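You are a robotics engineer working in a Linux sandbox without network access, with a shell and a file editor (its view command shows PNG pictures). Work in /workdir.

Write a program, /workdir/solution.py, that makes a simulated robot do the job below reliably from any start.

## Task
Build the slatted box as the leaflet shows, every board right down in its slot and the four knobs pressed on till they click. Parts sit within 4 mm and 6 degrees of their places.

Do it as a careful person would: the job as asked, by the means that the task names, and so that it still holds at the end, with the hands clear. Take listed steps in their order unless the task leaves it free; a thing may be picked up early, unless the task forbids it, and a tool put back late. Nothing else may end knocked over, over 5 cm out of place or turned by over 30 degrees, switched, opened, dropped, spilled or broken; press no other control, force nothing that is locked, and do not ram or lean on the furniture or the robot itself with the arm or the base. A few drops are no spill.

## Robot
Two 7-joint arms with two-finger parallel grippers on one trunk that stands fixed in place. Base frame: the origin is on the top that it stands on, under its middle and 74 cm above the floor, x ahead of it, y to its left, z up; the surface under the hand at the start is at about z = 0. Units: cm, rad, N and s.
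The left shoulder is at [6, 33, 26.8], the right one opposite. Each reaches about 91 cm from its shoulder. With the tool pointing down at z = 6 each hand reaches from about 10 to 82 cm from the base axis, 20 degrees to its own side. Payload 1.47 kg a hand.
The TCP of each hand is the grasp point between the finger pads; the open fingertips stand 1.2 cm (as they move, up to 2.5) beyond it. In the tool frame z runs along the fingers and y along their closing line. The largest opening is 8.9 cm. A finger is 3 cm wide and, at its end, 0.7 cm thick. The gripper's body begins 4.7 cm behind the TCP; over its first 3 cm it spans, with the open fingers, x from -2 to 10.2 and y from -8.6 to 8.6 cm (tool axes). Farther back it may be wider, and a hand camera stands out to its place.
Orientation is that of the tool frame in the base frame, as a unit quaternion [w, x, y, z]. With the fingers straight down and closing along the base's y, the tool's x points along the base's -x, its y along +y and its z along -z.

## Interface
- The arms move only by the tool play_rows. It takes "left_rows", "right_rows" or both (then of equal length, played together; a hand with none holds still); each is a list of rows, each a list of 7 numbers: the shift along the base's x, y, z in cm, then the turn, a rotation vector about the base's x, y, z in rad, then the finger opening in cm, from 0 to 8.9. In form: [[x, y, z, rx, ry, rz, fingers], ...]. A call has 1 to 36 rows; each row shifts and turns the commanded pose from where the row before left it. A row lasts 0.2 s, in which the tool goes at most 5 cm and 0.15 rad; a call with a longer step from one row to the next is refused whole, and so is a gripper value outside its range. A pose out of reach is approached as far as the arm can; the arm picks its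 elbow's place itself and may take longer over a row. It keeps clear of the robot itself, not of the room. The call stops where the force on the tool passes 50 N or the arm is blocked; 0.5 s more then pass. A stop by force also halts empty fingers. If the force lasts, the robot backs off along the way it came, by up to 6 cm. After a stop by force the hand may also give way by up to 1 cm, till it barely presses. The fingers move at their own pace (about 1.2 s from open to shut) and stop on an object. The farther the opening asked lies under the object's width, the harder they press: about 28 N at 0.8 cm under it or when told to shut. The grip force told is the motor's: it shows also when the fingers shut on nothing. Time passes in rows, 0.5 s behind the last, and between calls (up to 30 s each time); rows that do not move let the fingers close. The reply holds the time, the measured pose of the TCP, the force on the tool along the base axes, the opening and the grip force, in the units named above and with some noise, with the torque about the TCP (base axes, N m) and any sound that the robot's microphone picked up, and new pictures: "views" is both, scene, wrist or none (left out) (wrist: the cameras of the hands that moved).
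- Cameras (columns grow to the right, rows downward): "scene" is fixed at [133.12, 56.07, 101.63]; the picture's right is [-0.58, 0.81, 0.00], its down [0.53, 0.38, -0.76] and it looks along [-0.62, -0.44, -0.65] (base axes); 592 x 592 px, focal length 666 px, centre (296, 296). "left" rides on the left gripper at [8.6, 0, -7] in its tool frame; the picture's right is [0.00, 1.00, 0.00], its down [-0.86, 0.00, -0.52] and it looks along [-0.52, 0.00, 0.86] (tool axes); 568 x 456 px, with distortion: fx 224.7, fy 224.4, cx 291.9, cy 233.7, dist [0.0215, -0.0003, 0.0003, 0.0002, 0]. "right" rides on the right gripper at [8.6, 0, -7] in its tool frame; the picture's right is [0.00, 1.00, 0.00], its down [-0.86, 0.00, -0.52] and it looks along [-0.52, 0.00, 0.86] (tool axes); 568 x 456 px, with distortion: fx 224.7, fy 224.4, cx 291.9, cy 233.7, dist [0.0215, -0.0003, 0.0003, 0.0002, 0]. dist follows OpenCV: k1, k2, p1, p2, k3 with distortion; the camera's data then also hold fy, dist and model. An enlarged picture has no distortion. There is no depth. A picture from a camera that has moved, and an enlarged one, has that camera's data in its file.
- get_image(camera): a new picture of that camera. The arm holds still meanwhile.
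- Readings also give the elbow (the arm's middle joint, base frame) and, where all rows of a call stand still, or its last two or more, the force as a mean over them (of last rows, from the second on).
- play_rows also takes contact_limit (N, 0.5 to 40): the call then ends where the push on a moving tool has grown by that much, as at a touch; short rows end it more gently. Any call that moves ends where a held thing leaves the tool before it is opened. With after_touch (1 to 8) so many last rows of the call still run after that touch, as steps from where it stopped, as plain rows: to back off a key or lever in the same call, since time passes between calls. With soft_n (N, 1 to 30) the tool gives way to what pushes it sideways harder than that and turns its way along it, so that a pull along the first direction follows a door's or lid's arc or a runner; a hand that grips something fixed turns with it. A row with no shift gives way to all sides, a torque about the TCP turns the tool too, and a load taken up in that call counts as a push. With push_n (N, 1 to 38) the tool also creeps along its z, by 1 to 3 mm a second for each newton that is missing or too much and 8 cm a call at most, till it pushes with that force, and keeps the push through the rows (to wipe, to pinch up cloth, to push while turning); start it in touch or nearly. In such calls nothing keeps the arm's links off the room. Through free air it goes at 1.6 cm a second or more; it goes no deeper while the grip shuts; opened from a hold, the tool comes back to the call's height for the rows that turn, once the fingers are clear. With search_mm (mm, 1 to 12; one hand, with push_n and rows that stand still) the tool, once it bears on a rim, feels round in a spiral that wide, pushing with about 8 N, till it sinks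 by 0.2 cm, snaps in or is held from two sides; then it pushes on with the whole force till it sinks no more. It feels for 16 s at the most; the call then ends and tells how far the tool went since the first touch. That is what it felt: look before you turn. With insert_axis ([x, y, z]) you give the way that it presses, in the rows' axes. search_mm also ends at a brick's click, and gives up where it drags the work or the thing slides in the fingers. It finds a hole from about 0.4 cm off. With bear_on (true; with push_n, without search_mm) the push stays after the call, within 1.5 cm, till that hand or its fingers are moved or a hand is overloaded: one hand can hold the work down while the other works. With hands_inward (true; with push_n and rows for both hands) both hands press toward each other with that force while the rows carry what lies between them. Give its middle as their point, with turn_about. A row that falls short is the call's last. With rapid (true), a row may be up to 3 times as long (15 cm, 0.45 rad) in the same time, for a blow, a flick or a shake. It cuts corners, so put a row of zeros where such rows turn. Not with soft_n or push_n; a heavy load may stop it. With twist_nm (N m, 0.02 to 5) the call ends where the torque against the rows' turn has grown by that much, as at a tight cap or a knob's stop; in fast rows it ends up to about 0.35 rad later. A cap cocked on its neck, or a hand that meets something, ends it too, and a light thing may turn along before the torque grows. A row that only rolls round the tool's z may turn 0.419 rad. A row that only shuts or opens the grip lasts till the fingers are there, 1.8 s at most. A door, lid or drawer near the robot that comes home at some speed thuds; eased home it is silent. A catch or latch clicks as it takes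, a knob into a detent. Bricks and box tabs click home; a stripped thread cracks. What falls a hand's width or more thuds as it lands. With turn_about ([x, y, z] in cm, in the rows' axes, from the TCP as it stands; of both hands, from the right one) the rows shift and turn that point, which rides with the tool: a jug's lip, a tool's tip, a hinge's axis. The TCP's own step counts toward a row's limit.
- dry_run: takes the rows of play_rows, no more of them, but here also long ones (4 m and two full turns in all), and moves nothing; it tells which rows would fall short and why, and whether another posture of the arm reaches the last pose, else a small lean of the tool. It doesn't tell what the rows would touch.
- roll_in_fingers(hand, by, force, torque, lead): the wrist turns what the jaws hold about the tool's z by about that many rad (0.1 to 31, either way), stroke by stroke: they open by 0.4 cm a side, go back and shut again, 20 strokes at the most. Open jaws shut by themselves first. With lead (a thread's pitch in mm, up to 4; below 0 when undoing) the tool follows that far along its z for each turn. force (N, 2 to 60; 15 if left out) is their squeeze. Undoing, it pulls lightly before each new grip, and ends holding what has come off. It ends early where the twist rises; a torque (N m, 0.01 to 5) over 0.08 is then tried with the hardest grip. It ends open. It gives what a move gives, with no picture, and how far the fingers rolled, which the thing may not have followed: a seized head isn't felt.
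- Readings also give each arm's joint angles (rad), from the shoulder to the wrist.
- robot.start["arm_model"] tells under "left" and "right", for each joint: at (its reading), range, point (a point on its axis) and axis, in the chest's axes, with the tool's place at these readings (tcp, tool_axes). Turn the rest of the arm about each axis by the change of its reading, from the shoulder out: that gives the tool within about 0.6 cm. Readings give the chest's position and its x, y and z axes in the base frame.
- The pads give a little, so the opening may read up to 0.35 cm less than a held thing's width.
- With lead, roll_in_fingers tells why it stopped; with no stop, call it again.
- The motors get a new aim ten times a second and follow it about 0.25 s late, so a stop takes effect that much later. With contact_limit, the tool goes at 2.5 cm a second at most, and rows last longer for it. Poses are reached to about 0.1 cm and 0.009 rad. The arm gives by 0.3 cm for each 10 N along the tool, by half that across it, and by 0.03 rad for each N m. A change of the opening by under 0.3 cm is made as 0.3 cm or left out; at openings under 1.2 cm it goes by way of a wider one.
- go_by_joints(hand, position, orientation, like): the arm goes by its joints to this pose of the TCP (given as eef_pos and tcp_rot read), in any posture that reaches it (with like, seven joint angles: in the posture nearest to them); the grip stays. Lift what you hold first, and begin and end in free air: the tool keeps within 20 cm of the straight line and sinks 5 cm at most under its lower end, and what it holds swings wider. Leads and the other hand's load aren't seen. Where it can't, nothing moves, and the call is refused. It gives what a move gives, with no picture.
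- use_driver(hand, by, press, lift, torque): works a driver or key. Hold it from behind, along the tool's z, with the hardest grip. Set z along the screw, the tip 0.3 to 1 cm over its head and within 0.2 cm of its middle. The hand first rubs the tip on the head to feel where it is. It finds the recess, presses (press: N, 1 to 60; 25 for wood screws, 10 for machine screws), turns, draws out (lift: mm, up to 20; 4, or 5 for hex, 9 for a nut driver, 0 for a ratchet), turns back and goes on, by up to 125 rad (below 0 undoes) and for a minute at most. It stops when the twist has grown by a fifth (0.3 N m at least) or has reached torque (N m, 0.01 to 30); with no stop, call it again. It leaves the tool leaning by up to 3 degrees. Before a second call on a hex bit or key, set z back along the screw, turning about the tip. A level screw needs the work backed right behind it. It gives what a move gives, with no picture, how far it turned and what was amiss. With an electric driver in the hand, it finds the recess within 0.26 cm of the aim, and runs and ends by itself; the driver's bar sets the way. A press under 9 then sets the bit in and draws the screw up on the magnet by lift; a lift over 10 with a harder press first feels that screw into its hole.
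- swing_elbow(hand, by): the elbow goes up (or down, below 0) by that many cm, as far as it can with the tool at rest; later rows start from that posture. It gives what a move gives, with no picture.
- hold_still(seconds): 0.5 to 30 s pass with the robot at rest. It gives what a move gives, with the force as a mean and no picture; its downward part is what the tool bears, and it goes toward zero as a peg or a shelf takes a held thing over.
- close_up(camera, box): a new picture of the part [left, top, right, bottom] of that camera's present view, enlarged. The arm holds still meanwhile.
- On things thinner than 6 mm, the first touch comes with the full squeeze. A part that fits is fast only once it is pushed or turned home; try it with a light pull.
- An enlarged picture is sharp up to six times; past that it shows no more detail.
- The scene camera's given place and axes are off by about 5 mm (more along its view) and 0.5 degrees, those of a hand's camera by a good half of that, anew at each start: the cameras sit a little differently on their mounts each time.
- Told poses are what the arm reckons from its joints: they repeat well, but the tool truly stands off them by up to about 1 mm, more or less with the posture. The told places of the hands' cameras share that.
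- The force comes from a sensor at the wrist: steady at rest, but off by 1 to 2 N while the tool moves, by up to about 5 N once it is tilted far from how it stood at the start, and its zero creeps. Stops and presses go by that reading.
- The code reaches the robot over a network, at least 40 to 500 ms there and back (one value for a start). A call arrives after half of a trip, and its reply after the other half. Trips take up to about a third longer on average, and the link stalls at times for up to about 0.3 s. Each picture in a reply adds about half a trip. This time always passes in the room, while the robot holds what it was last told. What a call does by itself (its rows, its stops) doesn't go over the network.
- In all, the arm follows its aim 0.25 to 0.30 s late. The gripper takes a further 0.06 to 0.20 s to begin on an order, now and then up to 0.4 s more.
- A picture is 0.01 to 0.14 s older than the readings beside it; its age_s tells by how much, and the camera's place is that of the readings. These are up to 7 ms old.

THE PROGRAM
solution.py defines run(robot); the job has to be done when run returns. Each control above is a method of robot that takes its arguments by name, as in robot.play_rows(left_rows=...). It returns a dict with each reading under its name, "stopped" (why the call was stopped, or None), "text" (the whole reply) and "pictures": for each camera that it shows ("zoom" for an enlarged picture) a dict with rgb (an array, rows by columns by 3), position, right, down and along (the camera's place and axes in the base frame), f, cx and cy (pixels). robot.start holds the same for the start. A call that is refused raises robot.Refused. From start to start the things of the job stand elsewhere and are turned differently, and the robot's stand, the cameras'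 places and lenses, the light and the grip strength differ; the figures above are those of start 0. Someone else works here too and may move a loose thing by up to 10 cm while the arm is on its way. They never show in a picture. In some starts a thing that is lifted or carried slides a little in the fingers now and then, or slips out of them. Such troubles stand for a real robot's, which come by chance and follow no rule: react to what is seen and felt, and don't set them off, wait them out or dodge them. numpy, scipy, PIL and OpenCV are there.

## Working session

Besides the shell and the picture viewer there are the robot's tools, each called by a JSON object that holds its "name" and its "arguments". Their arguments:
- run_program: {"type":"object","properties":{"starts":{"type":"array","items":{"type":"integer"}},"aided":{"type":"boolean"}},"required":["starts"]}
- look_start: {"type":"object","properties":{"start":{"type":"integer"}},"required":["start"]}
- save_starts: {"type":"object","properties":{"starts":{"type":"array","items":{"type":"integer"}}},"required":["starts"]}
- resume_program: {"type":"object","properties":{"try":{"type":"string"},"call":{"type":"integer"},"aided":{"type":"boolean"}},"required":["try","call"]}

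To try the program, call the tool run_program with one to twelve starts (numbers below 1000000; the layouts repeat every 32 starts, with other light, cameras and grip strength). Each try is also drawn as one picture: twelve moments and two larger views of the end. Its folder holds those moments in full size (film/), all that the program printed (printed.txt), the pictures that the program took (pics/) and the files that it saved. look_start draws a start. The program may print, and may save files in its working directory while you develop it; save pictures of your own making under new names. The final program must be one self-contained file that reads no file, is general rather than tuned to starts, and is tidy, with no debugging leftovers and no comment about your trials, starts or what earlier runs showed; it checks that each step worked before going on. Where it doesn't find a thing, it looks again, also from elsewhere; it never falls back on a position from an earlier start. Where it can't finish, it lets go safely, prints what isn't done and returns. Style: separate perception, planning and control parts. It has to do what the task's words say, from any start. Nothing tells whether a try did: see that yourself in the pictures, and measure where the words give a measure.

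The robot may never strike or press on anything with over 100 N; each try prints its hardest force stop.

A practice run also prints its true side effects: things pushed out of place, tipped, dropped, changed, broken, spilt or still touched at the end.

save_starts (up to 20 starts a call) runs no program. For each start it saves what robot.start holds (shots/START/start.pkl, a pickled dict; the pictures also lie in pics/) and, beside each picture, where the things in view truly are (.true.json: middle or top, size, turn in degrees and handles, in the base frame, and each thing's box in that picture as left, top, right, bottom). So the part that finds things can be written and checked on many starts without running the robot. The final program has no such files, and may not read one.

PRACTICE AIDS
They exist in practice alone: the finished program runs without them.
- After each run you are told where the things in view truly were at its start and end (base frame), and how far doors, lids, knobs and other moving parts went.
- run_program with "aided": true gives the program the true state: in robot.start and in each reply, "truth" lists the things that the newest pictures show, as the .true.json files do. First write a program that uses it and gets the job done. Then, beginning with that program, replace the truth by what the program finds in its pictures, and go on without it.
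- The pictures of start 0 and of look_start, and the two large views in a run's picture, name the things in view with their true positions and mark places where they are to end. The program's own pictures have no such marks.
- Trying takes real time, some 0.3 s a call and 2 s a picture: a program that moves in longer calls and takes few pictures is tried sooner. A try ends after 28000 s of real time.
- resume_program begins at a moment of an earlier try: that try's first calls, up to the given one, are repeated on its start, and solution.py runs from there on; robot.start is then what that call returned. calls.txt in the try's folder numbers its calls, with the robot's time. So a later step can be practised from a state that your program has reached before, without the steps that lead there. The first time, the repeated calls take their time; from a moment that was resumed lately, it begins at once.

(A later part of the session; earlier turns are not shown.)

```bash
cd /workdir && ls && wc -l src/*.py && cat build.py && cat tplan.py
```

```text
aim.py
build.py
colours.pkl
core.py
drop.py
dv.py
edit.py
ev.sh
exp1.py
exp2.py
geo.py
hook.py
j.py
leaflets.pkl
lib0.py
lib1.py
mont.py
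o1.txt
o2.txt
pics
pv.py
q1.py
reach.py
runs
seg.sh
shots
slips.py
solution.py
src
src_v16
src_v17
src_v18
src_v19
start0
stats.py
sw.py
t1.py
t10.py
t11.py
t12.py
t13.py
t14.py
t15.py
t16.py
t17.py
t18.py
t19.py
t2.py
t20.py
t21.py
t22.py
t23.py
t24.py
t25.py
t26.py
t27.py
t28.py
t3.py
t4.py
t5.py
t6.py
t7.py
t8.py
t9.py
tab.py
th.py
tp0.txt
tp1.txt
tplan.py
  171 src/a_geometry.py
  202 src/b_kit.py
  537 src/c_perception.py
  432 src/d_planning.py
  165 src/e_control.py
  435 src/f_job.py
 1942 total
import glob,sys
src=''.join(open(f).read() for f in sorted(glob.glob('/workdir/src/[a-y]_*.py')))
open('/workdir/core.py','w').write(src)
extra=''.join('\n\n'+open(f).read() for f in sys.argv[1:] if f!='-')
if len(sys.argv)>1: open('/workdir/solution.py','w').write(src+extra)
from dv import *
import sys
L=pickle.load(open('leaflets.pkl','rb'))
import glob,re
for d in sorted(glob.glob('runs/0[1-9]*_start*/log.txt')):
    m=re.findall(r'fit leaflet.*at \[(.*?)\] (\S+)',open(d).read())
    if m: L[int(d.split('start')[1].split('/')[0])%32]=frame([float(v) for v in m[-1][0].split(',')],float(m[-1][1]))
for s in [int(a) for a in sys.argv[1:]]:
    W=stats.world(s)+[Thing('leaflet',L[s])]; fl=[t for t in W if t.kind=='floor'][0]; o='%2d'%s; t0=time.time()
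    slots=[]
    for t in W:
        if t.kind=='knob': t.seat=table_seat(t.pose)
        elif t.kind in SYMMETRY:
            h=Thing('x',frame(),SHAPES['floor']); t.seat=Seat(t.kind,t.pose,h,1.5,FITTING_TURNS[t.kind]); slots.append(t.seat)
    for kind,depth,places in STEPS:
        seats=[Seat(kind,p,fl,depth,SYMMETRY[kind]) for p in places]; o+=' |'
        for _ in range(9):
            parts=[t for t in W if t.kind==kind and t.seat not in seats]
            unf=[q for q in seats if all(t.seat is not q for t in W)]
            if not unf: break
            free=[q for q in slots+seats if q.kind==kind and not occupants(q,[t for t in W if t.kind==kind])]
            tr=next_transfer(W,parts,unf,free)
            if not tr: o+=' FAIL'; break
            c,turn=best_turn(tr.side,kind,tr.grasp,tr.seat.pose,tr.seat.turns,[t for t in W if t is not tr.part])
            tr.part.pose=tr.seat.pose@frame(yaw=turn); tr.part.seat=tr.seat
            o+=' %s%d%s'%(tr.side[0],round(tilt_of(tr.grasp.pose)),'' if tr.seat in seats else '*')
            if tr.cost>8: o+='(%.0f)'%tr.cost
    print(o,'%.0fs'%(time.time()-t0),flush=True)
```

```bash
cd /workdir && cat src/a_geometry.py src/b_kit.py
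```

```text
"""Builds the slatted box: posts, divider, end boards, green slats, cream slats, knobs.

Lengths are in cm, angles in degrees unless said otherwise; poses are 4x4 matrices in the base frame.
The parts of this file: geometry, the kit, perception, planning, control, the job.
"""
import itertools
from contextlib import suppress
from dataclasses import dataclass, field, replace
from functools import cached_property, lru_cache

import cv2
import numpy as np
from scipy.ndimage import gaussian_filter1d
from scipy.spatial import ConvexHull
from scipy.spatial.distance import cdist
from scipy.spatial.transform import Rotation


# ======================================================================================================
# Geometry
# ======================================================================================================

def wrap(angle):
    return (angle + 180.0) % 360.0 - 180.0


def unit(vector):
    return vector / np.linalg.norm(vector)


def frame(position=(0, 0, 0), yaw=0.0, pitch=0.0, roll=0.0):
    pose = np.eye(4)
    pose[:3, :3] = Rotation.from_euler("ZYX", [yaw, pitch, roll], degrees=True).as_matrix()
    pose[:3, 3] = position
    return pose


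def small_motion(step):
    """The pose of a shift step[:3] and a turn step[3:] (a rotation vector, rad)."""
    pose = np.eye(4)
    pose[:3, :3] = Rotation.from_rotvec(step[3:]).as_matrix()
    pose[:3, 3] = step[:3]
    return pose


def inverse(pose):
    return np.linalg.inv(pose)


def apply(pose, points):
    return np.asarray(points, float) @ pose[:3, :3].T + pose[:3, 3]


def shifted(pose, shift):
    moved = pose.copy()
    moved[:3, 3] += shift
    return moved


def at_height(pose, z):
    return shifted(pose, (0, 0, z - pose[2, 3]))


def yaw_of(pose):
    return np.degrees(np.arctan2(pose[1, 0], pose[0, 0]))


def lean_of(pose):
    return np.degrees(np.arccos(np.clip(pose[2, 2], -1, 1)))


def step_between(first, second):
    """The shift and the turn (a rotation vector, rad), in the base's axes, from one pose to another."""
    return np.r_[(second - first)[:3, 3], Rotation.from_matrix(second[:3, :3] @ first[:3, :3].T).as_rotvec()]


def is_near(first, second, distance, angle):
    step = step_between(first, second)
    return np.linalg.norm(step[:3]) < distance and np.degrees(np.linalg.norm(step[3:])) < angle


def stepped(pose, step):
    moved = shifted(pose, step[:3])
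    moved[:3, :3] = Rotation.from_rotvec(step[3:]).as_matrix() @ pose[:3, :3]
    return moved


def tool_pose(position, heading, tilt=0.0, roll=0.0):
    """The tool pointing down with its camera toward `heading`, the fingers tilted that way and rolled across it."""
    return frame(position, heading, roll=roll) @ frame(pitch=-tilt, roll=180.0)


def heading_of(tool):
    return np.degrees(np.arctan2(tool[0, 1], -tool[1, 1]))


def tilt_of(tool):
    return np.degrees(np.arctan2(tool[2, 0], -tool[2, 2]))


def roll_of(tool):
    return np.degrees(np.arcsin(np.clip(-tool[2, 1], -1, 1)))


class Solid:
    """A convex body of one colour; its skin is a set of points spread over it."""

    def __init__(self, corners, colour):
        hull = ConvexHull(np.asarray(corners, float))
        self.corners = hull.points[hull.vertices]
        self.planes = np.unique(np.round(hull.equations, 6), axis=0)
        self.colour = colour
        self.centre = (self.corners.min(0) + self.corners.max(0)) / 2
        self.radius = np.linalg.norm(self.corners - self.centre, axis=1).max()
        ribs = {tuple(sorted(pair)) for face in hull.simplices for pair in itertools.combinations(face, 2)}
        skin = np.vstack([np.linspace(a, b, 2 + int(np.linalg.norm(b - a) / 0.6))
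                          for a, b in hull.points[sorted(ribs)]])
        self.skin = skin[np.unique(np.round(skin / 0.4), axis=0, return_index=True)[1]]

    @property
    def marks(self):
        """Points just under the skin, which show in its colour even if the body is a little off."""
        return self.skin + 0.35 * np.tanh(self.centre - self.skin)

    def distance(self, points):
        """How far points lie outside the nearest face; below zero inside."""
        return (points @ self.planes[:, :3].T + self.planes[:, 3]).max(1)

    def entry(self, origin, rays):
        """How far unit rays go from the origin till they meet the body; infinite where they miss it."""
        depth = np.full(len(rays), np.inf)
        offset = self.centre - origin
        near = np.flatnonzero(offset @ offset - np.maximum(rays @ offset, 0) ** 2 <= self.radius ** 2)
        if len(near):
            slope = rays[near] @ self.planes[:, :3].T
            slope[np.abs(slope) < 1e-9] = 1e-9
            reach = -(self.planes[:, :3] @ origin + self.planes[:, 3]) / slope
            enter = np.where(slope < 0, reach, -np.inf).max(1)
            leave = np.where(slope > 0, reach, np.inf).min(1)
            depth[near] = np.where((enter < leave) & (enter > 0), enter, np.inf)
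        return depth


def block(xs, ys, zs, colour, top_bevel=0.0):
    corners = [(x, y, z) for x in xs for y in ys for z in (zs[0], zs[1] - top_bevel)]
    corners += [(x, y, zs[1]) for x in (xs[0] + top_bevel, xs[1] - top_bevel)
                for y in (ys[0] + top_bevel, ys[1] - top_bevel)]
    return Solid(corners, colour)


def turned(profile, colour, sides=24):
    """A body of revolution about z from (radius, z) pairs."""
    angles = np.linspace(0, 2 * np.pi, sides, endpoint=False)
    return Solid([(r * np.cos(a), r * np.sin(a), z) for r, z in profile for a in angles], colour)


def plank(outline, colour, thickness=0.7, bevel=0.15):
    """A board in the xz plane with bevelled edges, from its convex outline (counter-clockwise)."""
    outline = np.asarray(outline, float)
    along = np.roll(outline, -1, 0) - outline
    inward = np.column_stack([-along[:, 1], along[:, 0]]) / np.linalg.norm(along, axis=1)[:, None]
    before = np.roll(inward, 1, 0)
    face = outline + bevel * (inward + before) / (1 + (inward * before).sum(1))[:, None]
    return Solid([(x, side * y, z) for ring, y in ((outline, thickness / 2 - bevel), (face, thickness / 2))
                  for x, z in ring for side in (-1, 1)], colour)


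def clipped_rectangle(xs, zs, cut):
    (x0, x1), (z0, z1) = xs, zs
    return [(x0 + cut, z0), (x1 - cut, z0), (x1, z0 + cut), (x1, z1 - cut),
            (x1 - cut, z1), (x0 + cut, z1), (x0, z1 - cut), (x0, z0 + cut)]


# ======================================================================================================
# The kit: shapes of the parts (origin under the middle, x along them) and their places in the box
# ======================================================================================================

FLOOR_TOP = 1.8
MORTISE_X, MORTISE_Y = 10.7, 6.2
GROOVE_OFFSET = 0.28          # the grooves lie this far outward of the middle of a post
POST_TENON, POST_TOP, PIN_TOP = 1.2, 10.6, 11.5
POST_LENGTH = POST_TOP - POST_TENON
DIVIDER_TENON = 1.2
BOARD_HEIGHT, SLAT_HEIGHT, THICKNESS = 9.2, 4.6, 0.7
POST_WIDTH, KNOB_WIDTH = 2.6, 2.9
CORNERS = ((-1, -1, 0), (1, -1, 90), (1, 1, 180), (-1, 1, 270))   # with the yaw that faces the grooves in


def post_shape(grooved):
    sections = [((-1.3, 1.3), (-1.3, 1.3))]
    if grooved:
        sections = [((-1.3, 0.6), (-1.3, 0.6)), ((-1.3, 1.3), (-1.3, -0.7)), ((-1.3, -0.7), (-1.3, 1.3)),
                    ((0.15, 1.3), (0.15, 1.3))]
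    return [block(xs, ys, (POST_TENON, POST_TOP), "teal", 0.06) for xs, ys in sections] + [
        turned([(0.4, POST_TOP), (0.4, PIN_TOP - 0.12), (0.3, PIN_TOP)], "wood"),
        block((-0.69, 0.69), (-0.69, 0.69), (0, POST_TENON), "tenon")]


def divider_shape():
    arc = [(4.7 + 1.2 * np.cos(a), 8.0 + 1.2 * np.sin(a)) for a in np.linspace(0, np.pi / 2, 6)]
    outline = [(-5.9, DIVIDER_TENON), (5.9, DIVIDER_TENON)] + arc + [(-x, z) for x, z in arc[::-1]]
    return [plank(outline, "mint"), block((-2.97, 2.97), (-0.33, 0.33), (0, DIVIDER_TENON), "mint")]


def end_board_shape():
    """The board round its hand hole."""
    stiles = [plank(clipped_rectangle(xs, (0, BOARD_HEIGHT), 0.4), "sage") for xs in ((-5.5, -2.75), (2.75, 5.5))]
    return stiles + [plank([(-5, low), (5, low), (5, high), (-5, high)], "sage")
                     for low, high in ((0, 5.6), (7.7, BOARD_HEIGHT))]


def slat_shape(colour):
    ears = [plank(clipped_rectangle(xs, (0, SLAT_HEIGHT), 0.38), colour) for xs in ((-10, -8.45), (8.45, 10))]
    return ears + [plank([(-9.5, 0.3), (9.5, 0.3), (9.5, 4.3), (-9.5, 4.3)], colour)]


def leaflet_shape():
    """The sheet on its stand (origin in the middle of its foot, x out of it) and the larger prints on it."""
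    slope = np.radians(60)

    def on_sheet(outline, colour, layer=0.0):
        return Solid([(layer + lift - up * np.cos(slope), across, up * np.sin(slope))
                      for across, up in outline for lift in (0.05, 0.1)], colour)

    def dot(across, up, radius):
        angles = np.linspace(0, 2 * np.pi, 10, endpoint=False)
        return on_sheet(zip(across + radius * np.cos(angles), up + radius * np.sin(angles)), "pink", 0.1)

    sheet = Solid([(x, y, z) for x, z in ((0, 0), (-15.3, 26.6), (-16.0, 26.2), (-0.8, 0)) for y in (-21.3, 21.3)], "plain")
    return [sheet, block((-17, 0), (-21.3, 21.3), (0, 0.5), "plain"),
            on_sheet([(8.05, 1.0), (19.0, 1.0), (19.0, 8.05), (8.05, 8.05)], "wood"),
            on_sheet([(-15.9, 25.1), (-8.8, 22.3), (-11.5, 18.9), (-18.6, 22.0)], "wood"),
            dot(-8.0, 8.65, 0.8), dot(-1.9, 8.4, 0.45), dot(-3.75, 6.3, 0.45), dot(3.5, 6.3, 0.45),
            *(dot(across, up, 0.6) for across in (8.85, 18.15) for up in (1.85, 7.2))]


SHAPES = {
    "floor": [block((-12.5, 12.5), (-8, 8), (0, FLOOR_TOP), "wood")],
    "post": post_shape(grooved=True),
    "divider": divider_shape(),
    "end board": end_board_shape(),
    "green slat": slat_shape("sage"),
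    "cream slat": slat_shape("cream"),
    "knob": [turned([(1.45, 0), (1.45, 1.45), (1.08, 2.0), (0.5, 2.3)], "pink")],
    "post holder": [block((-5.2, 5.2), (-5.2, 5.2), (0, 2.2), "wood")],
    "board holder": [block((-5, 5), (-6, 6), (0, 2.4), "wood")],
    "slat holder": [block((-6, 6), (-8, 8), (0, 2.4), "wood")],
    "leaflet": leaflet_shape(),
}

PLAIN_POST = post_shape(grooved=False)    # stands for a post whose grooves haven't been seen yet


def square_rim(x, y, half_x, half_y):
    return [(x + sx * half_x, y + sy * half_y, FLOOR_TOP) for sx, sy, _ in CORNERS]


# The rims of the holes that show dark, counter-clockwise as seen from outside.
HOLES = {"floor": [square_rim(sx * MORTISE_X, sy * MORTISE_Y, 0.735, 0.735) for sx, sy, _ in CORNERS]
         + [square_rim(0, 0, 0.39, 3.03)],
         "knob": [[(0.44 * np.sin(angle), 0.44 * np.cos(angle), 0.08) for angle in np.arange(12) * np.pi / 6]]}

# How the parts come: for each holder the depth of its slots and what stands in them.
HOLDERS = {
    "post holder": (1.2, [("post", (x, y, 1.0)) for x in (-3.1, 3.1) for y in (-3.1, 3.1)]),
    "board holder": (1.6, [("end board", (0, -4.3, 0.8)), ("divider", (0, 0, 0.8)), ("end board", (0, 4.3, 0.8))]),
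    "slat holder": (1.9, [("cream slat", (0, 6.3, 0.5)), ("green slat", (0, 2.1, 0.5)),
                          ("cream slat", (0, -2.1, 0.5)), ("green slat", (0, -6.3, 0.5))]),
}

# The leaflet's steps in their order: the kind of part, how deep it goes in, its places on the floor board.
STEPS = [
    ("post", POST_TENON,
     [frame((sx * MORTISE_X, sy * MORTISE_Y, FLOOR_TOP - POST_TENON), yaw) for sx, sy, yaw in CORNERS]),
    ("divider", DIVIDER_TENON, [frame((0, 0, FLOOR_TOP - DIVIDER_TENON), 90)]),
    ("end board", POST_LENGTH, [frame((s * (MORTISE_X + GROOVE_OFFSET), 0, FLOOR_TOP), 90) for s in (-1, 1)]),
    ("green slat", POST_LENGTH, [frame((0, s * (MORTISE_Y + GROOVE_OFFSET), FLOOR_TOP)) for s in (-1, 1)]),
    ("cream slat", POST_LENGTH - SLAT_HEIGHT,
     [frame((0, s * (MORTISE_Y + GROOVE_OFFSET), FLOOR_TOP + SLAT_HEIGHT)) for s in (-1, 1)]),
    ("knob", PIN_TOP - POST_TOP,
     [frame((sx * MORTISE_X, sy * MORTISE_Y, FLOOR_TOP + POST_LENGTH)) for sx, sy, _ in CORNERS]),
]

# The turns about its upright axis that leave a part as it was.
SYMMETRY = {"post": (0,), "divider": (0, 180), "end board": (0, 180), "green slat": (0, 180),
            "cream slat": (0, 180), "knob": tuple(range(0, 360, 15))}
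FITTING_TURNS = {**SYMMETRY, "post": (0, 90, 180, 270)}     # with which it goes into a slot at all


class Thing:
    """Something on the table or in a hand, and where it is believed to be; a part that has fallen has no seat."""

    def __init__(self, kind, pose, solids=None, seat=None):
        self.kind = kind
        self.pose = pose
        self.solids = solids or SHAPES[kind]
        self.seat = seat

    @property
    def position(self):
        return self.pose[:3, 3]

    @property
    def middle(self):
        return apply(self.pose, (0, 0, self.height / 2))

    @property
    def height(self):
        return max(solid.corners[:, 2].max() for solid in self.solids)

    @property
    def support(self):
        """The holder or floor board that it stands in, if any."""
        return self.seat and self.seat.support

    def corners(self):
        return apply(self.pose, np.vstack([solid.corners for solid in self.solids]))

    def skin(self):
        return apply(self.pose, np.vstack([solid.skin for solid in self.solids]))

    def distance(self, points):
        local = apply(inverse(self.pose), points)
        return np.min([solid.distance(local) for solid in self.solids], axis=0)


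@dataclass(eq=False)
class Seat:
    """A place for a part: in the frame of a support, or without one on the table."""
    kind: str
    place: np.ndarray
    support: Thing | None
    depth: float              # how deep the part goes in
    turns: tuple              # the turns with which it may go there
    setbacks: list = field(default_factory=list)      # the hands and tilts with which it didn't get in

    @property
    def pose(self):
        return self.place if self.support is None else self.support.pose @ self.place


def table_seat(pose):
    return Seat("knob", pose, None, 0.0, SYMMETRY["knob"])


def fingertip_reach(opening):
    """How far the fingertips stand beyond the TCP; the fingers swing on 5.5 cm links."""
    return np.sqrt(5.5 ** 2 - (opening / 2 - 0.89) ** 2) - 3.0


def fingertip_drop(opening, tilt):
    """How far the fingers' lowest corner is below the TCP."""
    return fingertip_reach(opening) * np.cos(np.radians(tilt)) + 1.62 * abs(np.sin(np.radians(tilt)))


@lru_cache(None)
def hand_shape(opening):
    """The gripper with its camera and wrist, in the tool frame."""
    tip, inner = fingertip_reach(opening), opening / 2
    solids = [Solid([(x * depth, y * width, z) for depth, width, z in ((2.1, 5.0, -4.7), (3.8, 5.6, -14))
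                     for x in (-1, 1) for y in (-1, 1)], "hand"),
              turned([(4.5, -14), (6.0, -20), (6.0, -32)], "hand", sides=10),
              block((-7, -3), (-2.5, 2.5), (-16, -10), "hand")]
    for side in (-1, 1):
        solids += [block((-1.62, 1.62), sorted((side * inner, side * (inner + 0.72))), (tip - 4.6, tip), "hand"),
                   block((-1.1, 1.1), sorted((side * inner, side * (inner + 1.42))), (tip - 4.6, tip - 1.25), "hand"),
                   Solid([(x, side * y, z) for x in (-1.75, 1.75)
                          for y, z in ((inner, tip - 4), (inner + 1.9, tip - 4), (inner + 4.4, tip - 6.2),
                                       (max(inner + 4.4, 6.8), -6.5), (5, -9), (1, -7), (inner, tip - 6))], "hand")]
    return solids


CAMERA_HOUSING = block((2.0, 10.7), (-1.8, 1.8), (-12, -6.0), "hand")     # with its bracket
```

```bash
cd /workdir && cat src/d_planning.py
```

```text
# ======================================================================================================
# Planning: which hand takes which part to which seat, with what grasp and along what way
# ======================================================================================================

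SIDES = ("left", "right")
SHOULDERS = {"left": np.array([6, 33, 26.8]), "right": np.array([6, -33, 26.8])}
UPPER_ARM, FOREARM = 29.8, 35.1
ELBOW_CRANK = 0.178           # rad by which the elbow lies ahead of the upper arm's axis
STRETCH_RANGE = (13.0, 63.0)  # of the wrist from the shoulder
TWIST_LIMIT = 146.0           # of the hand against the arm
CARRY_HEIGHT = 24.5           # of the TCP: what it carries is clear of the box and the holders
KNOB_CARRY_HEIGHT = 18.0
HIGH_WAY = 40.0               # a height of the TCP that is clear of everything
TILTS = {0: 0.0, 10: 0.6, 20: 1.6, 30: 3.5, 38: 7.0, -10: 1.5, -20: 3.0, -30: 5.0}    # and what they cost
STOPOVER_COST = 7.0
SETBACK_COST = 6.0            # of trying again what has failed
MEETING_POINT = (48, 0, 27)   # where one hand passes a part to the other
LEG_ROWS = 16                 # a way of more rows is split, so that the elbow can be raised in between


# Where a part that lies flat is taken across its edges: the middle between the fingers, and the width there.
SLAT_RIMS = [((x, 0, 2.3), 4.0) for x in (-6, -3, 0, 3, 6)]
RIMS = {"post": [((0, 0, z), POST_WIDTH) for z in (2.9, 4.4)],
        "divider": [((x, 0, 5.2), 8.0) for x in (-4.9, 4.9)],
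        "end board": [((x, 0, 2.8), 5.6) for x in (-0.7, 0.7)], "green slat": SLAT_RIMS, "cream slat": SLAT_RIMS}


def other_side(side):
    return SIDES[1 - SIDES.index(side)]


def bearing(side, position):
    return np.degrees(np.arctan2(*(np.asarray(position) - SHOULDERS[side])[[1, 0]]))


def twist(side, tool):
    return wrap(heading_of(tool) - bearing(side, tool[:3, 3]))


def wrist_of(side, tool):
    behind = tool[:3, 3] - 24.7 * tool[:3, 2]
    inward = SHOULDERS[side] - behind
    inward = inward - (inward @ tool[:3, 2]) * tool[:3, 2]
    return behind + 7.6 * inward / np.linalg.norm(inward)


def strain(side, tool):
    """How awkward a pose of the tool is for an arm; infinite out of its reach."""
    stretch = np.linalg.norm(wrist_of(side, tool) - SHOULDERS[side])
    turn = abs(twist(side, tool))
    if not STRETCH_RANGE[0] <= stretch <= STRETCH_RANGE[1] or turn > TWIST_LIMIT or tool[2, 2] > -0.55:
        return np.inf
    near_limits = 20 * max(stretch + 1.3 - STRETCH_RANGE[1], 0) + 2 * max(turn + 7 - TWIST_LIMIT, 0)
    return (turn / 100) ** 2 + (max(stretch - 55, 0) / 5) ** 2 + near_limits


def top_elbow(side, tool):
    """Where the elbow is when it is as high as it can be."""
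    shoulder, wrist = SHOULDERS[side], wrist_of(side, tool)
    stretch = np.linalg.norm(wrist - shoulder)
    along = (wrist - shoulder) / stretch
    up = np.array([0, 0, 1]) - along[2] * along
    out = (stretch ** 2 + UPPER_ARM ** 2 - FOREARM ** 2) / (2 * stretch)
    return shoulder + out * along + np.sqrt(max(UPPER_ARM ** 2 - out ** 2, 0)) * up / np.linalg.norm(up)


def arm_room(side, tool, points):
    """How much room points leave to an arm with its elbow up: enough from one on, none at zero.

    The shoulder's housing stands out to the arm's left; its rim is also taken as it stands when the elbow drifts.
    """
    shoulder, elbow, wrist = SHOULDERS[side], top_elbow(side, tool), wrist_of(side, tool)
    left = np.cross((0, 0, 1), wrist - shoulder)
    left /= np.linalg.norm(left)
    upper = Rotation.from_rotvec(-ELBOW_CRANK * left).apply(elbow - shoulder) / UPPER_ARM
    links = [*np.linspace(shoulder + 3.5 * left, shoulder + UPPER_ARM * upper, 14), *np.linspace(elbow, wrist, 10)[:-2]]
    rim = 3.5 * np.cross(left, upper) + 5.8 * left + 2.8 * upper
    rims = [shoulder + apply(frame(yaw=drift), rim) for drift in (-15, 0, 15)]
    return min((cdist(points, links).min() - 5.0) / 2.5, (cdist(points, rims).min() - 2.6) / 1.2)


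def gap_between(moving, obstacles):
    """The least gap between a thing and obstacles, as far as it is under 3 cm."""
    gap, skin = 3.0, moving.skin()
    for obstacle in obstacles:
        other = obstacle.skin()
        low, high = np.maximum(skin.min(0), other.min(0)) - gap, np.minimum(skin.max(0), other.max(0)) + gap
        for points, body in ((skin, obstacle), (other, moving)):
            near = ((points > low) & (points < high)).all(1)
            if near.any():
                gap = min(gap, body.distance(points[near]).min())
    return gap


def crowding(side, tool, opening, obstacles, load=None):
    """What it costs that the arm, the hand or its load come close to things; infinite where they touch."""
    bodies = [Thing("hand", tool, [*hand_shape(opening), CAMERA_HOUSING])]
    if bodies[0].corners()[:, 2].min() < 0:
        return np.inf
    if load:
        bodies.append(Thing(load[0].kind, tool @ inverse(load[1].pose)))
    stands = [thing for thing in obstacles if thing.kind == "leaflet"]
    others = [thing for thing in obstacles if thing not in stands]
    room = min([arm_room(side, tool, stand.skin()) for stand in stands] + [1.0])
    for body in bodies:
        room = min(room, gap_between(body, stands) / 1.2, gap_between(body, others) / 0.25) if room > 0 else room
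    return 30 * (1 - room) if room > 0 else np.inf


@dataclass(eq=False)
class Grasp:
    """A way to hold a part."""
    cost: float
    pose: np.ndarray          # of the tool, in the part's frame
    width: float              # of the part between the fingers
    by_rims: bool = False     # with the fingertips right down on what the part lies on

    @property
    def tilt(self):
        return round(tilt_of(self.pose))

    @property
    def opening(self):
        return round(min(self.width + 1.6, 8.9), 1) if self.width else 0


def grasps(kind):
    """The ways to hold a kind of part for putting it in its place."""
    for tilt, cost in TILTS.items():
        lowest = fingertip_drop(THICKNESS, tilt)
        if kind == "post":
            for heading in (0, 90, 180, 270):
                yield Grasp(cost, tool_pose((0, 0, 9.4), heading, tilt), POST_WIDTH)
                yield Grasp(cost + 0.5, tool_pose((0, 0, 10.2), heading, tilt), POST_WIDTH)
        elif kind == "knob":
            yield Grasp(cost, tool_pose((0, 0, lowest + 0.2), 0, tilt), KNOB_WIDTH)
        elif kind in ("divider", "end board"):
            yield Grasp(cost, tool_pose((0, 0, 8.2), 0, tilt), THICKNESS)
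        else:
            for offset, extra in ((3.2, 0.0), (4.2, 0.4), (5.2, 1.0), (6.2, 2.0), (-3.2, 4.0)):
                yield Grasp(cost + extra, tool_pose((offset, 0, lowest + 2.25), 0, tilt), THICKNESS)
                yield Grasp(cost + extra + 0.5, tool_pose((offset, 0, lowest + 2.6), 0, tilt), THICKNESS)


def slot_grasps(kind):
    """The ways to hold a kind of part for standing it in any slot."""
    for grasp, offset in itertools.product(grasps(kind), (0, -2, 2, -4, 4)):
        if offset == 0 or kind in ("divider", "end board"):
            yield replace(grasp, cost=grasp.cost + abs(offset) / 2, pose=shifted(grasp.pose, (offset, 0, 0)))


def rim_grasps(kind):
    """The ways to pick up a kind of part that lies flat."""
    for (middle, width), sense, tilt in itertools.product(RIMS[kind], (-90, 90), (0, 20, -20, 30)):
        if kind == "post":
            depth, squares = width / 2, [tool_pose(middle, heading, tilt=sense) for heading in (0, 90, 180, 270)]
        else:
            depth, squares = THICKNESS / 2, [tool_pose(middle, 0, roll=sense)]
        lowest = fingertip_drop(width, tilt)
        for square in squares:
            yield Grasp(2 * TILTS[tilt], square @ frame((0, 0, depth - lowest - 0.15), pitch=tilt), width, True)


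def carry_height(kind):
    return KNOB_CARRY_HEIGHT if kind == "knob" else CARRY_HEIGHT


def hover_over(kind, tool):
    """Where the tool comes down from to this pose: the steepest way between the fingers, to a knob along itself."""
    way = tool[:3, 2] if kind == "knob" and tool[2, 3] < 5 else (0, 0, 1) - tool[2, 1] * tool[:3, 1]
    return shifted(tool, way / way[2] * (carry_height(kind) - tool[2, 3])) if abs(way[2]) > 0.3 else tool


def best_turn(side, kind, grasp, pose, turns, obstacles):
    """The best of the turns of a part at this pose for the hand to come down on it: (cost, turn)."""
    tools = {turn: pose @ frame(yaw=turn) @ grasp.pose for turn in turns}
    ways = {turn: (tool, hover_over(kind, tool)) for turn, tool in tools.items()}
    best = (np.inf, 0)
    for effort, turn in sorted((max(strain(side, tool) for tool in way), turn) for turn, way in ways.items()):
        cost = effort
        for tool in np.linspace(*ways[turn], 5):
            if cost < best[0]:
                cost = max(cost, effort + crowding(side, tool, grasp.opening, obstacles))
        best = min(best, (cost, turn))
    return best


@dataclass
class Handover:
    """The other hand's taking over of a part."""
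    cost: float
    grasp: Grasp
    pose: np.ndarray          # of the part


@dataclass
class Transfer:
    """A hand's taking of a part to a seat; the part is first turned as its symmetry allows."""
    cost: float
    side: str
    part: Thing
    seat: Seat
    grasp: Grasp
    pick_turn: float
    handover: Handover | None = None


def best_transfer(things, parts, seat):
    """The easiest way to bring one of the parts to the seat with one hand; None if there is none."""
    best = None
    for side, grasp in itertools.product(SIDES, sorted(grasps(seat.kind), key=lambda way: way.cost)):
        cost = grasp.cost + SETBACK_COST * seat.setbacks.count((side, grasp.tilt))
        limit = best.cost if best else np.inf
        if cost < limit:
            others = [thing for thing in things if thing not in parts]
            cost += best_turn(side, seat.kind, grasp, seat.pose, seat.turns, others)[0]
        for part in parts if cost < limit else ():
            others = [thing for thing in things if thing is not part]
            extra, turn = best_turn(side, part.kind, grasp, part.pose, SYMMETRY[part.kind], others)
            if cost + extra < limit:
                best, limit = Transfer(cost + extra, side, part, seat, grasp, turn), cost + extra
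    return best


def bare_spots(things):
    """Places on the table with nothing near them, the roomiest first."""
    spots = np.array([(x, y, 0.0) for x in (36, 44, 52, 60) for y in range(-24, 25, 6)])
    rooms = cdist(spots[:, :2], np.vstack([thing.skin() for thing in things])[:, :2]).min(1)
    return [frame(spots[i]) for i in np.argsort(-rooms) if rooms[i] > 4.5]


def stopovers(things, kind, free_seats):
    """Where a part may be put down, to be taken on with another grasp or hand."""
    if kind == "knob":
        return [table_seat(spot) for spot in bare_spots(things)]
    return [replace(seat, turns=FITTING_TURNS[kind]) for seat in free_seats]


def occupants(seat, parts):
    return [part for part in parts if part.seat and np.linalg.norm(part.position - seat.pose[:3, 3]) < 1]


def plan_for_seat(things, parts, seat, other_seats):
    """The first transfer on the way to filling the seat, and the cost of the whole way."""
    direct = best_transfer(things, parts, seat)
    best = (direct.cost if direct else np.inf, direct)
    if best[0] < STOPOVER_COST:
        return best
    for stop in stopovers(things, seat.kind, other_seats):
        waiting = Thing(seat.kind, stop.pose, seat=stop)
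        second = best_transfer([*things, waiting], [waiting], seat)
        first = second and STOPOVER_COST + second.cost < best[0] and best_transfer(things, parts, stop)
        if first and STOPOVER_COST + first.cost + second.cost < best[0]:
            best = (STOPOVER_COST + first.cost + second.cost, first)
    return best


def next_transfer(things, parts, seats, free_seats):
    """What to do next to fill the seats with the parts: the hardest comes first, while others can be stopovers."""
    plans = [plan_for_seat(things, occupants(seat, parts) or parts, seat,
                           [other for other in free_seats if other is not seat])
             for seat in [seat for seat in seats if seat in free_seats] or seats]
    plans = [plan for plan in plans if plan[1]]
    return max(plans, key=lambda plan: plan[0])[1] if plans else None


def best_handover(side, first, second):
    """The easiest pose for a hand to pass on a part: each hand comes down on it from its own side."""
    held = {side: first, other_side(side): second}
    left, right = (held[side].pose for side in SIDES)
    up, leftward = -unit(left[:3, 2] + right[:3, 2]), unit(right[:3, 2] - left[:3, 2])
    middle = np.eye(4)
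    middle[:3] = np.column_stack([np.cross(leftward, up), leftward, up, (left + right)[:3, 3] / 2])
    poses = [frame(MEETING_POINT, yaw) @ inverse(middle) for yaw in range(-45, 46, 15)]
    return min((Handover(sum(strain(side, pose @ held[side].pose) for side in SIDES), second, pose) for pose in poses),
               key=lambda handover: handover.cost)


def hands_apart(first, second):
    """Whether two hands can hold a part at once, and the second can come up to it."""
    def hand(grasp, opening, back=0.0):
        return Thing("hand", grasp.pose @ frame((0, 0, -back)), [*hand_shape(opening), CAMERA_HOUSING])

    others = [hand(second, second.opening, back) for back in (0, 3, 6)]
    return gap_between(hand(first, first.opening), others) > 0.8


def rescue(things, part, seats):
    """The easiest way to stand a fallen part in one of the seats, with one hand or both; None if there is none."""
    kind, others = part.kind, [thing for thing in things if thing is not part]
    upright = sorted(slot_grasps(kind), key=lambda grasp: grasp.cost)

    @lru_cache(None)
    def easiest_seat(side, grasp):
        return min(((best_turn(side, kind, grasp, seat.pose, seat.turns, others)[0], seat) for seat in seats),
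                   key=lambda choice: choice[0], default=(np.inf, None))

    picks = [(*best_turn(side, kind, grasp, part.pose, SYMMETRY[kind], things if grasp.by_rims else others),
              side, grasp) for side in SIDES for grasp in [*upright, *rim_grasps(kind)]]
    best = None
    for effort, turn, side, first in sorted(picks, key=lambda pick: pick[0] + pick[3].cost):
        for second in upright if first.by_rims else [first]:
            cost, limit = effort + first.cost, best.cost if best else np.inf
            handover = None
            if first.by_rims and cost + STOPOVER_COST + second.cost < limit:
                handover = best_handover(side, first, second)
                cost += STOPOVER_COST + second.cost + handover.cost
            if cost < limit and (not first.by_rims or handover and hands_apart(first, second)):
                extra, seat = easiest_seat(other_side(side) if handover else side, second)
                if cost + extra < limit:
                    best = Transfer(cost + extra, side, part, seat, first, turn, handover)
    return best


def righting(things, knob):
    """The easiest way to lay a fallen knob on the table as nearly upright as the hand's tilts can turn it.

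    None if there is none.
    """
    others, steepest = [thing for thing in things if thing is not knob], max(TILTS)
    ground, waist = knob.corners()[:, 2].min(), apply(knob.pose, (0, 0, 0.7))
    picks = []
    for side, heading, tilt in itertools.product(SIDES, range(0, 360, 10), (0, 20, -20, steepest, -steepest)):
        tool = tool_pose(waist, heading, tilt)
        tool = tool @ frame((0, 0, (ground + fingertip_drop(KNOB_WIDTH, tilt) + 0.2 - waist[2]) / tool[2, 2]))
        grasp = Grasp(abs(tilt) / 20, inverse(knob.pose) @ tool, KNOB_WIDTH)
        if abs(roll_of(grasp.pose)) < 6:
            cost = grasp.cost + max(abs(grasp.tilt) - steepest, 0) / 3
            picks.append((cost + best_turn(side, "knob", grasp, knob.pose, (0,), others)[0], side, grasp))
    for cost, side, grasp in sorted((pick for pick in picks if pick[0] < np.inf), key=lambda pick: pick[0]):
        tilt = np.clip(grasp.tilt, -steepest, steepest)
        laid = tool_pose((0, 0, fingertip_drop(KNOB_WIDTH, tilt) + 0.2), 0, tilt) @ inverse(grasp.pose)
        poses = [spot @ frame(yaw=yaw) @ laid for spot in bare_spots(others)[:6] for yaw in range(0, 360, 45)]
        efforts = [best_turn(side, "knob", grasp, pose, (0,), others)[0] for pose in poses]
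        if min(efforts, default=np.inf) < np.inf:
            return Transfer(cost, side, knob, Seat("knob", poses[np.argmin(efforts)], None, 0.0, (0,)), grasp, 0)
    return None


def clear_shifts(part, others):
    """The ways to slide a part over the table without running into things, those that free it most first."""
    def slid(shift):
        return Thing(part.kind, shifted(part.pose, np.add(shift, (0, 0, 0.5))))

    skins, ways = np.vstack([thing.skin() for thing in others])[:, :2], []
    least_gap = min(gap_between(slid(0), others), 0)
    for yaw in range(0, 360, 20):
        for distance in (1.5, 3, 4.5, 6, 7.5, 9):
            shift = apply(frame(yaw=yaw), (distance, 0, 0))
            if gap_between(slid(shift), others) < least_gap:
                break
            room = min(cdist(slid(shift).skin()[:, :2], skins).min(), 5)
            ways.append((room + distance / 10 - np.linalg.norm((part.middle + shift - MEETING_POINT)[:2]) / 4, shift))
    return [shift for _, shift in sorted(ways, key=lambda way: -way[0])]


def dragging(things, part):
    """How to drag a fallen part into the open with the shut fingertips: (side, tool on it, shift); None if it can't be."""
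    others, above = [thing for thing in things if thing is not part], part.middle + (0, 0, 20)
    origin, down = apply(inverse(part.pose), above), -part.pose[2:3, :3]
    top = frame(above - (0, 0, min(solid.entry(origin, down)[0] for solid in part.solids)))
    for shift in clear_shifts(part, others)[:12]:
        best = (np.inf,)
        for side, tilt in itertools.product(SIDES, TILTS):
            tip = (-np.clip(tilt / 12, -1.3, 1.3), 0, fingertip_reach(0))
            touch = Grasp(TILTS[tilt], tool_pose((0, 0, 0.1), 0, tilt) @ frame(np.negative(tip)), 0)
            cost, turn = best_turn(side, part.kind, touch, top, range(0, 360, 30), others)
            tool = top @ frame(yaw=turn) @ touch.pose
            cost += touch.cost + max(strain(side, pose) + crowding(side, pose, 0, others)
                                     for pose in np.linspace(tool, shifted(tool, shift), 4))
            if cost < best[0]:
                best = (cost, side, tool, shift)
        if best[0] < np.inf:
            return best[1:]
    return None


def sweep(side, start, goal, stride=3.5):
    """Poses from the start to the goal, eased at both ends; the hand turns the way its joint allows."""
    ends = np.array([[*tool[:3, 3], bearing(side, tool[:3, 3]) + twist(side, tool), tilt_of(tool), roll_of(tool)]
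                     for tool in (start, goal)])
    change = ends[1] - ends[0]
    strides = max(np.linalg.norm(change[:3]) / stride, np.linalg.norm(change[3:]) / 7.5)
    speeds = np.array([min(k + 1, int(strides) + 3 - k, 2) for k in range(int(strides) + 3)], float)
    between = ends[0] + np.cumsum(speeds)[:-1, None] / speeds.sum() * change
    return [tool_pose(row[:3], *row[3:]) for row in between] + [goal]


def route(side, start, goal, opening, obstacles, load=None):
    """Stations between two poses at carrying height or above: straight, else round the leaflet's stand or over it."""
    def ahead(tool):
        return shifted(tool, (max(50 - tool[0, 3], 0), 0, 0))

    def cost_of(stations):
        poses = [pose for leg in zip([start, *stations], stations) for pose in sweep(side, *leg)]
        return max(crowding(side, pose, opening, stands, load) for pose in poses[1:-1])

    stands = [thing for thing in obstacles if thing.kind == "leaflet"]
    best = (np.inf, [goal])
    for detour in ([], [ahead(goal)], [ahead(start)], [ahead(start), ahead(goal)],
                   [at_height(start, HIGH_WAY), at_height(goal, HIGH_WAY)]):
        if best[0] > 0:
            best = min(best, (cost_of([*detour, goal]), [*detour, goal]), key=lambda way: way[0])
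    stations = []
    for leg in zip([start, *best[1]], best[1]):
        poses = sweep(side, *leg)
        stations += [poses[stretch[-1]] for stretch in np.array_split(range(len(poses)), 1 + len(poses) // LEG_ROWS)]
    return stations


def viewpoint(side, target, turn, height):
    """A pose of the tool in reach, turned so against the arm, from which its camera looks at the target."""
    tilt = 15.0
    heading = bearing(side, target) + turn
    offset = 6.5 - (height + 9 - target[2]) * np.tan(np.radians(31 - tilt))
    tool = shifted(tool_pose((*target[:2], height), heading, tilt), apply(frame(yaw=heading), (-offset, 0, 0)))
    while np.linalg.norm(wrist_of(side, tool) - SHOULDERS[side]) > STRETCH_RANGE[1] - 3:
        tool = shifted(tool, apply(frame(yaw=bearing(side, tool[:3, 3])), (-1, 0, 0)))
    return tool


def own_side(side, x, y, z, heading=0.0, tilt=0.0):
    """A pose given for the left hand, mirrored for the right."""
    sign = 1 if side == "left" else -1
    return tool_pose((x, sign * y, z), sign * heading, tilt)


RESTS = {side: own_side(side, 36, 50, 32) for side in SIDES}
LOOKOUTS = [{side: own_side(side, *pose) for side in SIDES}
            for pose in ((54, 27, 36, 0, 5), (42, 44, 38, 0, 5), (62, 14, 33, 0, 15), (52, 30, 36, 90, 0))]
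```

```bash
cd /workdir && cat src/e_control.py
```

```text
# ======================================================================================================
# Control
# ======================================================================================================

ROWS_PER_CALL = 36


class Astray(Exception):
    """A part has left the fingers, has turned askew in them, or isn't where it was."""


class Eye:
    """A camera, fixed or on a hand."""

    def __init__(self, robot, name):
        self.robot, self.name = robot, name
        self.camera = Camera(np.eye(4))
        self.lens = robot.start["pictures"][name]
        self.start_pose = View(self.camera, self.lens).told

    def look(self, pose, things, blockers):
        """A picture from this pose of the camera, enlarged as far as it still takes in the things."""
        size = np.array(self.lens["rgb"].shape[1::-1])
        low, high = np.zeros(2), size
        if things:
            local = apply(inverse(pose @ self.camera.mount), np.vstack([thing.skin() for thing in things]))
            local[:, 2] = np.maximum(local[:, 2], 1)
            slopes = np.vstack([(local[:, :2] + margin) / local[:, 2:] for margin in (-1.0, 1.0)])
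            pixels = np.clip(self.lens["f"] * slopes + (self.lens["cx"], self.lens["cy"]), 0, size)
            half = size / 2 * max(np.max(np.ptp(pixels, axis=0) / size), 1 / 5)
            middle = np.clip((pixels.min(0) + pixels.max(0)) / 2, half, size - half)
            low, high = middle - half, middle + half
        reply = self.robot.close_up(camera=self.name, box=[int(round(value)) for value in (*low, *high)])
        return View(self.camera, reply["pictures"]["zoom"], blockers)


class Arm:
    """One arm with its hand and camera: the last readings, and the moves that it makes."""

    def __init__(self, robot, side):
        self.robot, self.side = robot, side
        self.eye = Eye(robot, side)
        self.asked_opening = 8.9
        self.load = None          # the part in the fingers and how it is held
        self.clicks = 0           # how many have been heard
        self.take_in(robot.start)
        self.aim = self.tool      # the commanded pose, from which the next rows count
        self.eye_in_tool = inverse(self.tool) @ self.eye.start_pose

    def take_in(self, reply):
        w, x, y, z = reply[f"{self.side}_tcp_rot"]
        self.tool = frame(reply[f"{self.side}_eef_pos"])
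        self.tool[:3, :3] = Rotation.from_quat([x, y, z, w]).as_matrix()
        self.opening = reply[f"{self.side}_opening"]
        self.elbow = np.array(reply[f"{self.side}_elbow"])
        self.wrist_roll = reply[f"{self.side}_joint angles"][-1]
        self.clicks += "snap" in str(reply.get("heard"))
        if self.load:
            part, grasp = self.load
            part.pose = self.tool @ inverse(grasp.pose)
            lost = "left the tool" in str(reply["stopped"]) or self.opening < 0.3
            if lost or not self.holds(grasp):
                self.load = None if lost else (part, replace(grasp, width=self.opening))
                self.aim = self.tool
                raise Astray

    def send(self, steps, **options):
        """Plays rows of shifts and turns; tells why they were stopped, if they were."""
        rows = np.round([[*step, self.asked_opening] for step in steps], 5).tolist()
        reply = self.robot.play_rows(**{f"{self.side}_rows": rows}, **options)
        self.take_in(reply)
        return reply["stopped"]

    def play(self, poses, **options):
        """Takes the tool through the poses; tells why it stopped, if it did."""
        for first in range(0, len(poses), ROWS_PER_CALL):
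            batch = poses[first:first + ROWS_PER_CALL]
            stopped = self.send([step_between(*pair) for pair in zip([self.aim, *batch], batch)], **options)
            miss = step_between(batch[-1], self.tool)
            self.aim = self.tool if stopped or np.linalg.norm(miss) > 0.2 else stepped(batch[-1], 0.4 * miss)
            if stopped:
                return stopped
        return None

    def glide(self, *goals, stride=2.0):
        stations = [self.aim, *goals]
        return self.play([pose for leg in zip(stations, goals) for pose in sweep(self.side, *leg, stride)])

    def untwist(self):
        """Rolls the hand to the middle of its joint's range."""
        turn = self.wrist_roll * (1 if self.side == "right" else -1)
        self.play([stepped(self.aim, (0, 0, 0, 0, 0, turn * share)) for share in np.linspace(0, 1, 13)[1:]])

    def raise_elbow(self):
        """The elbow drifts as the arm moves; up, it keeps the arm off the leaflet's stand."""
        if np.linalg.norm(self.elbow - top_elbow(self.side, self.tool)) > 4:
            self.take_in(self.robot.swing_elbow(hand=self.side, by=30))
            self.aim = self.tool

    def rise(self, height):
        self.glide(shifted(self.aim, (0, 0, height)))

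    def rise_to(self, height):
        if self.aim[2, 3] < height - 0.2:
            self.glide(at_height(self.aim, height))

    def feel_along(self, shift, limit, stride=0.5):
        """Shifts the tool unless the push on it grows by the limit; True at such a touch."""
        count = int(np.linalg.norm(shift) / stride) + 1
        poses = [shifted(self.aim, np.multiply(shift, k / count)) for k in range(1, count + 1)]
        return bool(self.play(poses, contact_limit=limit))

    def settle(self, goal, points=((0, 0, 0),), tolerance=0.1):
        """Takes out what is left of the sideways error of these points of the tool frame, unless it is held up."""
        for _ in range(3):
            misses = apply(goal, points) - apply(self.tool, points)
            if np.linalg.norm(misses[:, :2], axis=1).max() <= tolerance or np.abs(misses[:, 2]).max() > 0.5:
                break
            self.play([goal])

    def press(self, forces):
        """Presses down with these forces in turn till it clicks, and eases off: the tool's pose at the last force.

        The arm gives sideways under the load, which is steered against.
        """
        start, clicks = self.tool, self.clicks
        for force in forces:
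            drift = (self.tool - start)[:2, 3]
            self.send([(*(-drift / 4), 0, 0, 0, 0)] * 6, push_n=force, insert_axis=[0, 0, -1])
            if self.clicks > clicks:
                break
        pressed = self.tool
        self.send([(0, 0, 1, 0, 0, 0)] * (2 + force // 10))
        self.aim = self.tool
        return pressed

    def drag(self, shift):
        """Shifts the tool while it bears lightly on what is under it."""
        self.send([(*shift / ROWS_PER_CALL, 0, 0, 0)] * ROWS_PER_CALL, push_n=5, insert_axis=[0, 0, -1])
        self.aim = self.tool

    def grip(self, opening):
        self.asked_opening = opening
        self.play([self.aim])

    def release(self):
        grasp, self.load = self.load[1], None
        self.grip(grasp.opening)

    def holds(self, grasp):
        return abs(self.opening - grasp.width) < 0.3

    def look(self, things=(), blockers=()):
        hand = Thing("hand", self.tool, hand_shape(round(self.opening, 1)))
        return self.eye.look(self.tool @ self.eye_in_tool, things, [hand, *blockers])

    def body(self):
        """The hand and the links, as they may hide things from another camera."""
        joints = [SHOULDERS[self.side], self.elbow, wrist_of(self.side, self.tool)]
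        ball = 6.5 * np.vstack([np.eye(3), -np.eye(3)])
        links = [Solid(np.vstack([first + ball, second + ball]), "hand") for first, second in zip(joints, joints[1:])]
        return [Thing("hand", self.tool, [*hand_shape(round(self.opening, 1)), CAMERA_HOUSING]),
                Thing("links", frame(), links)]
```

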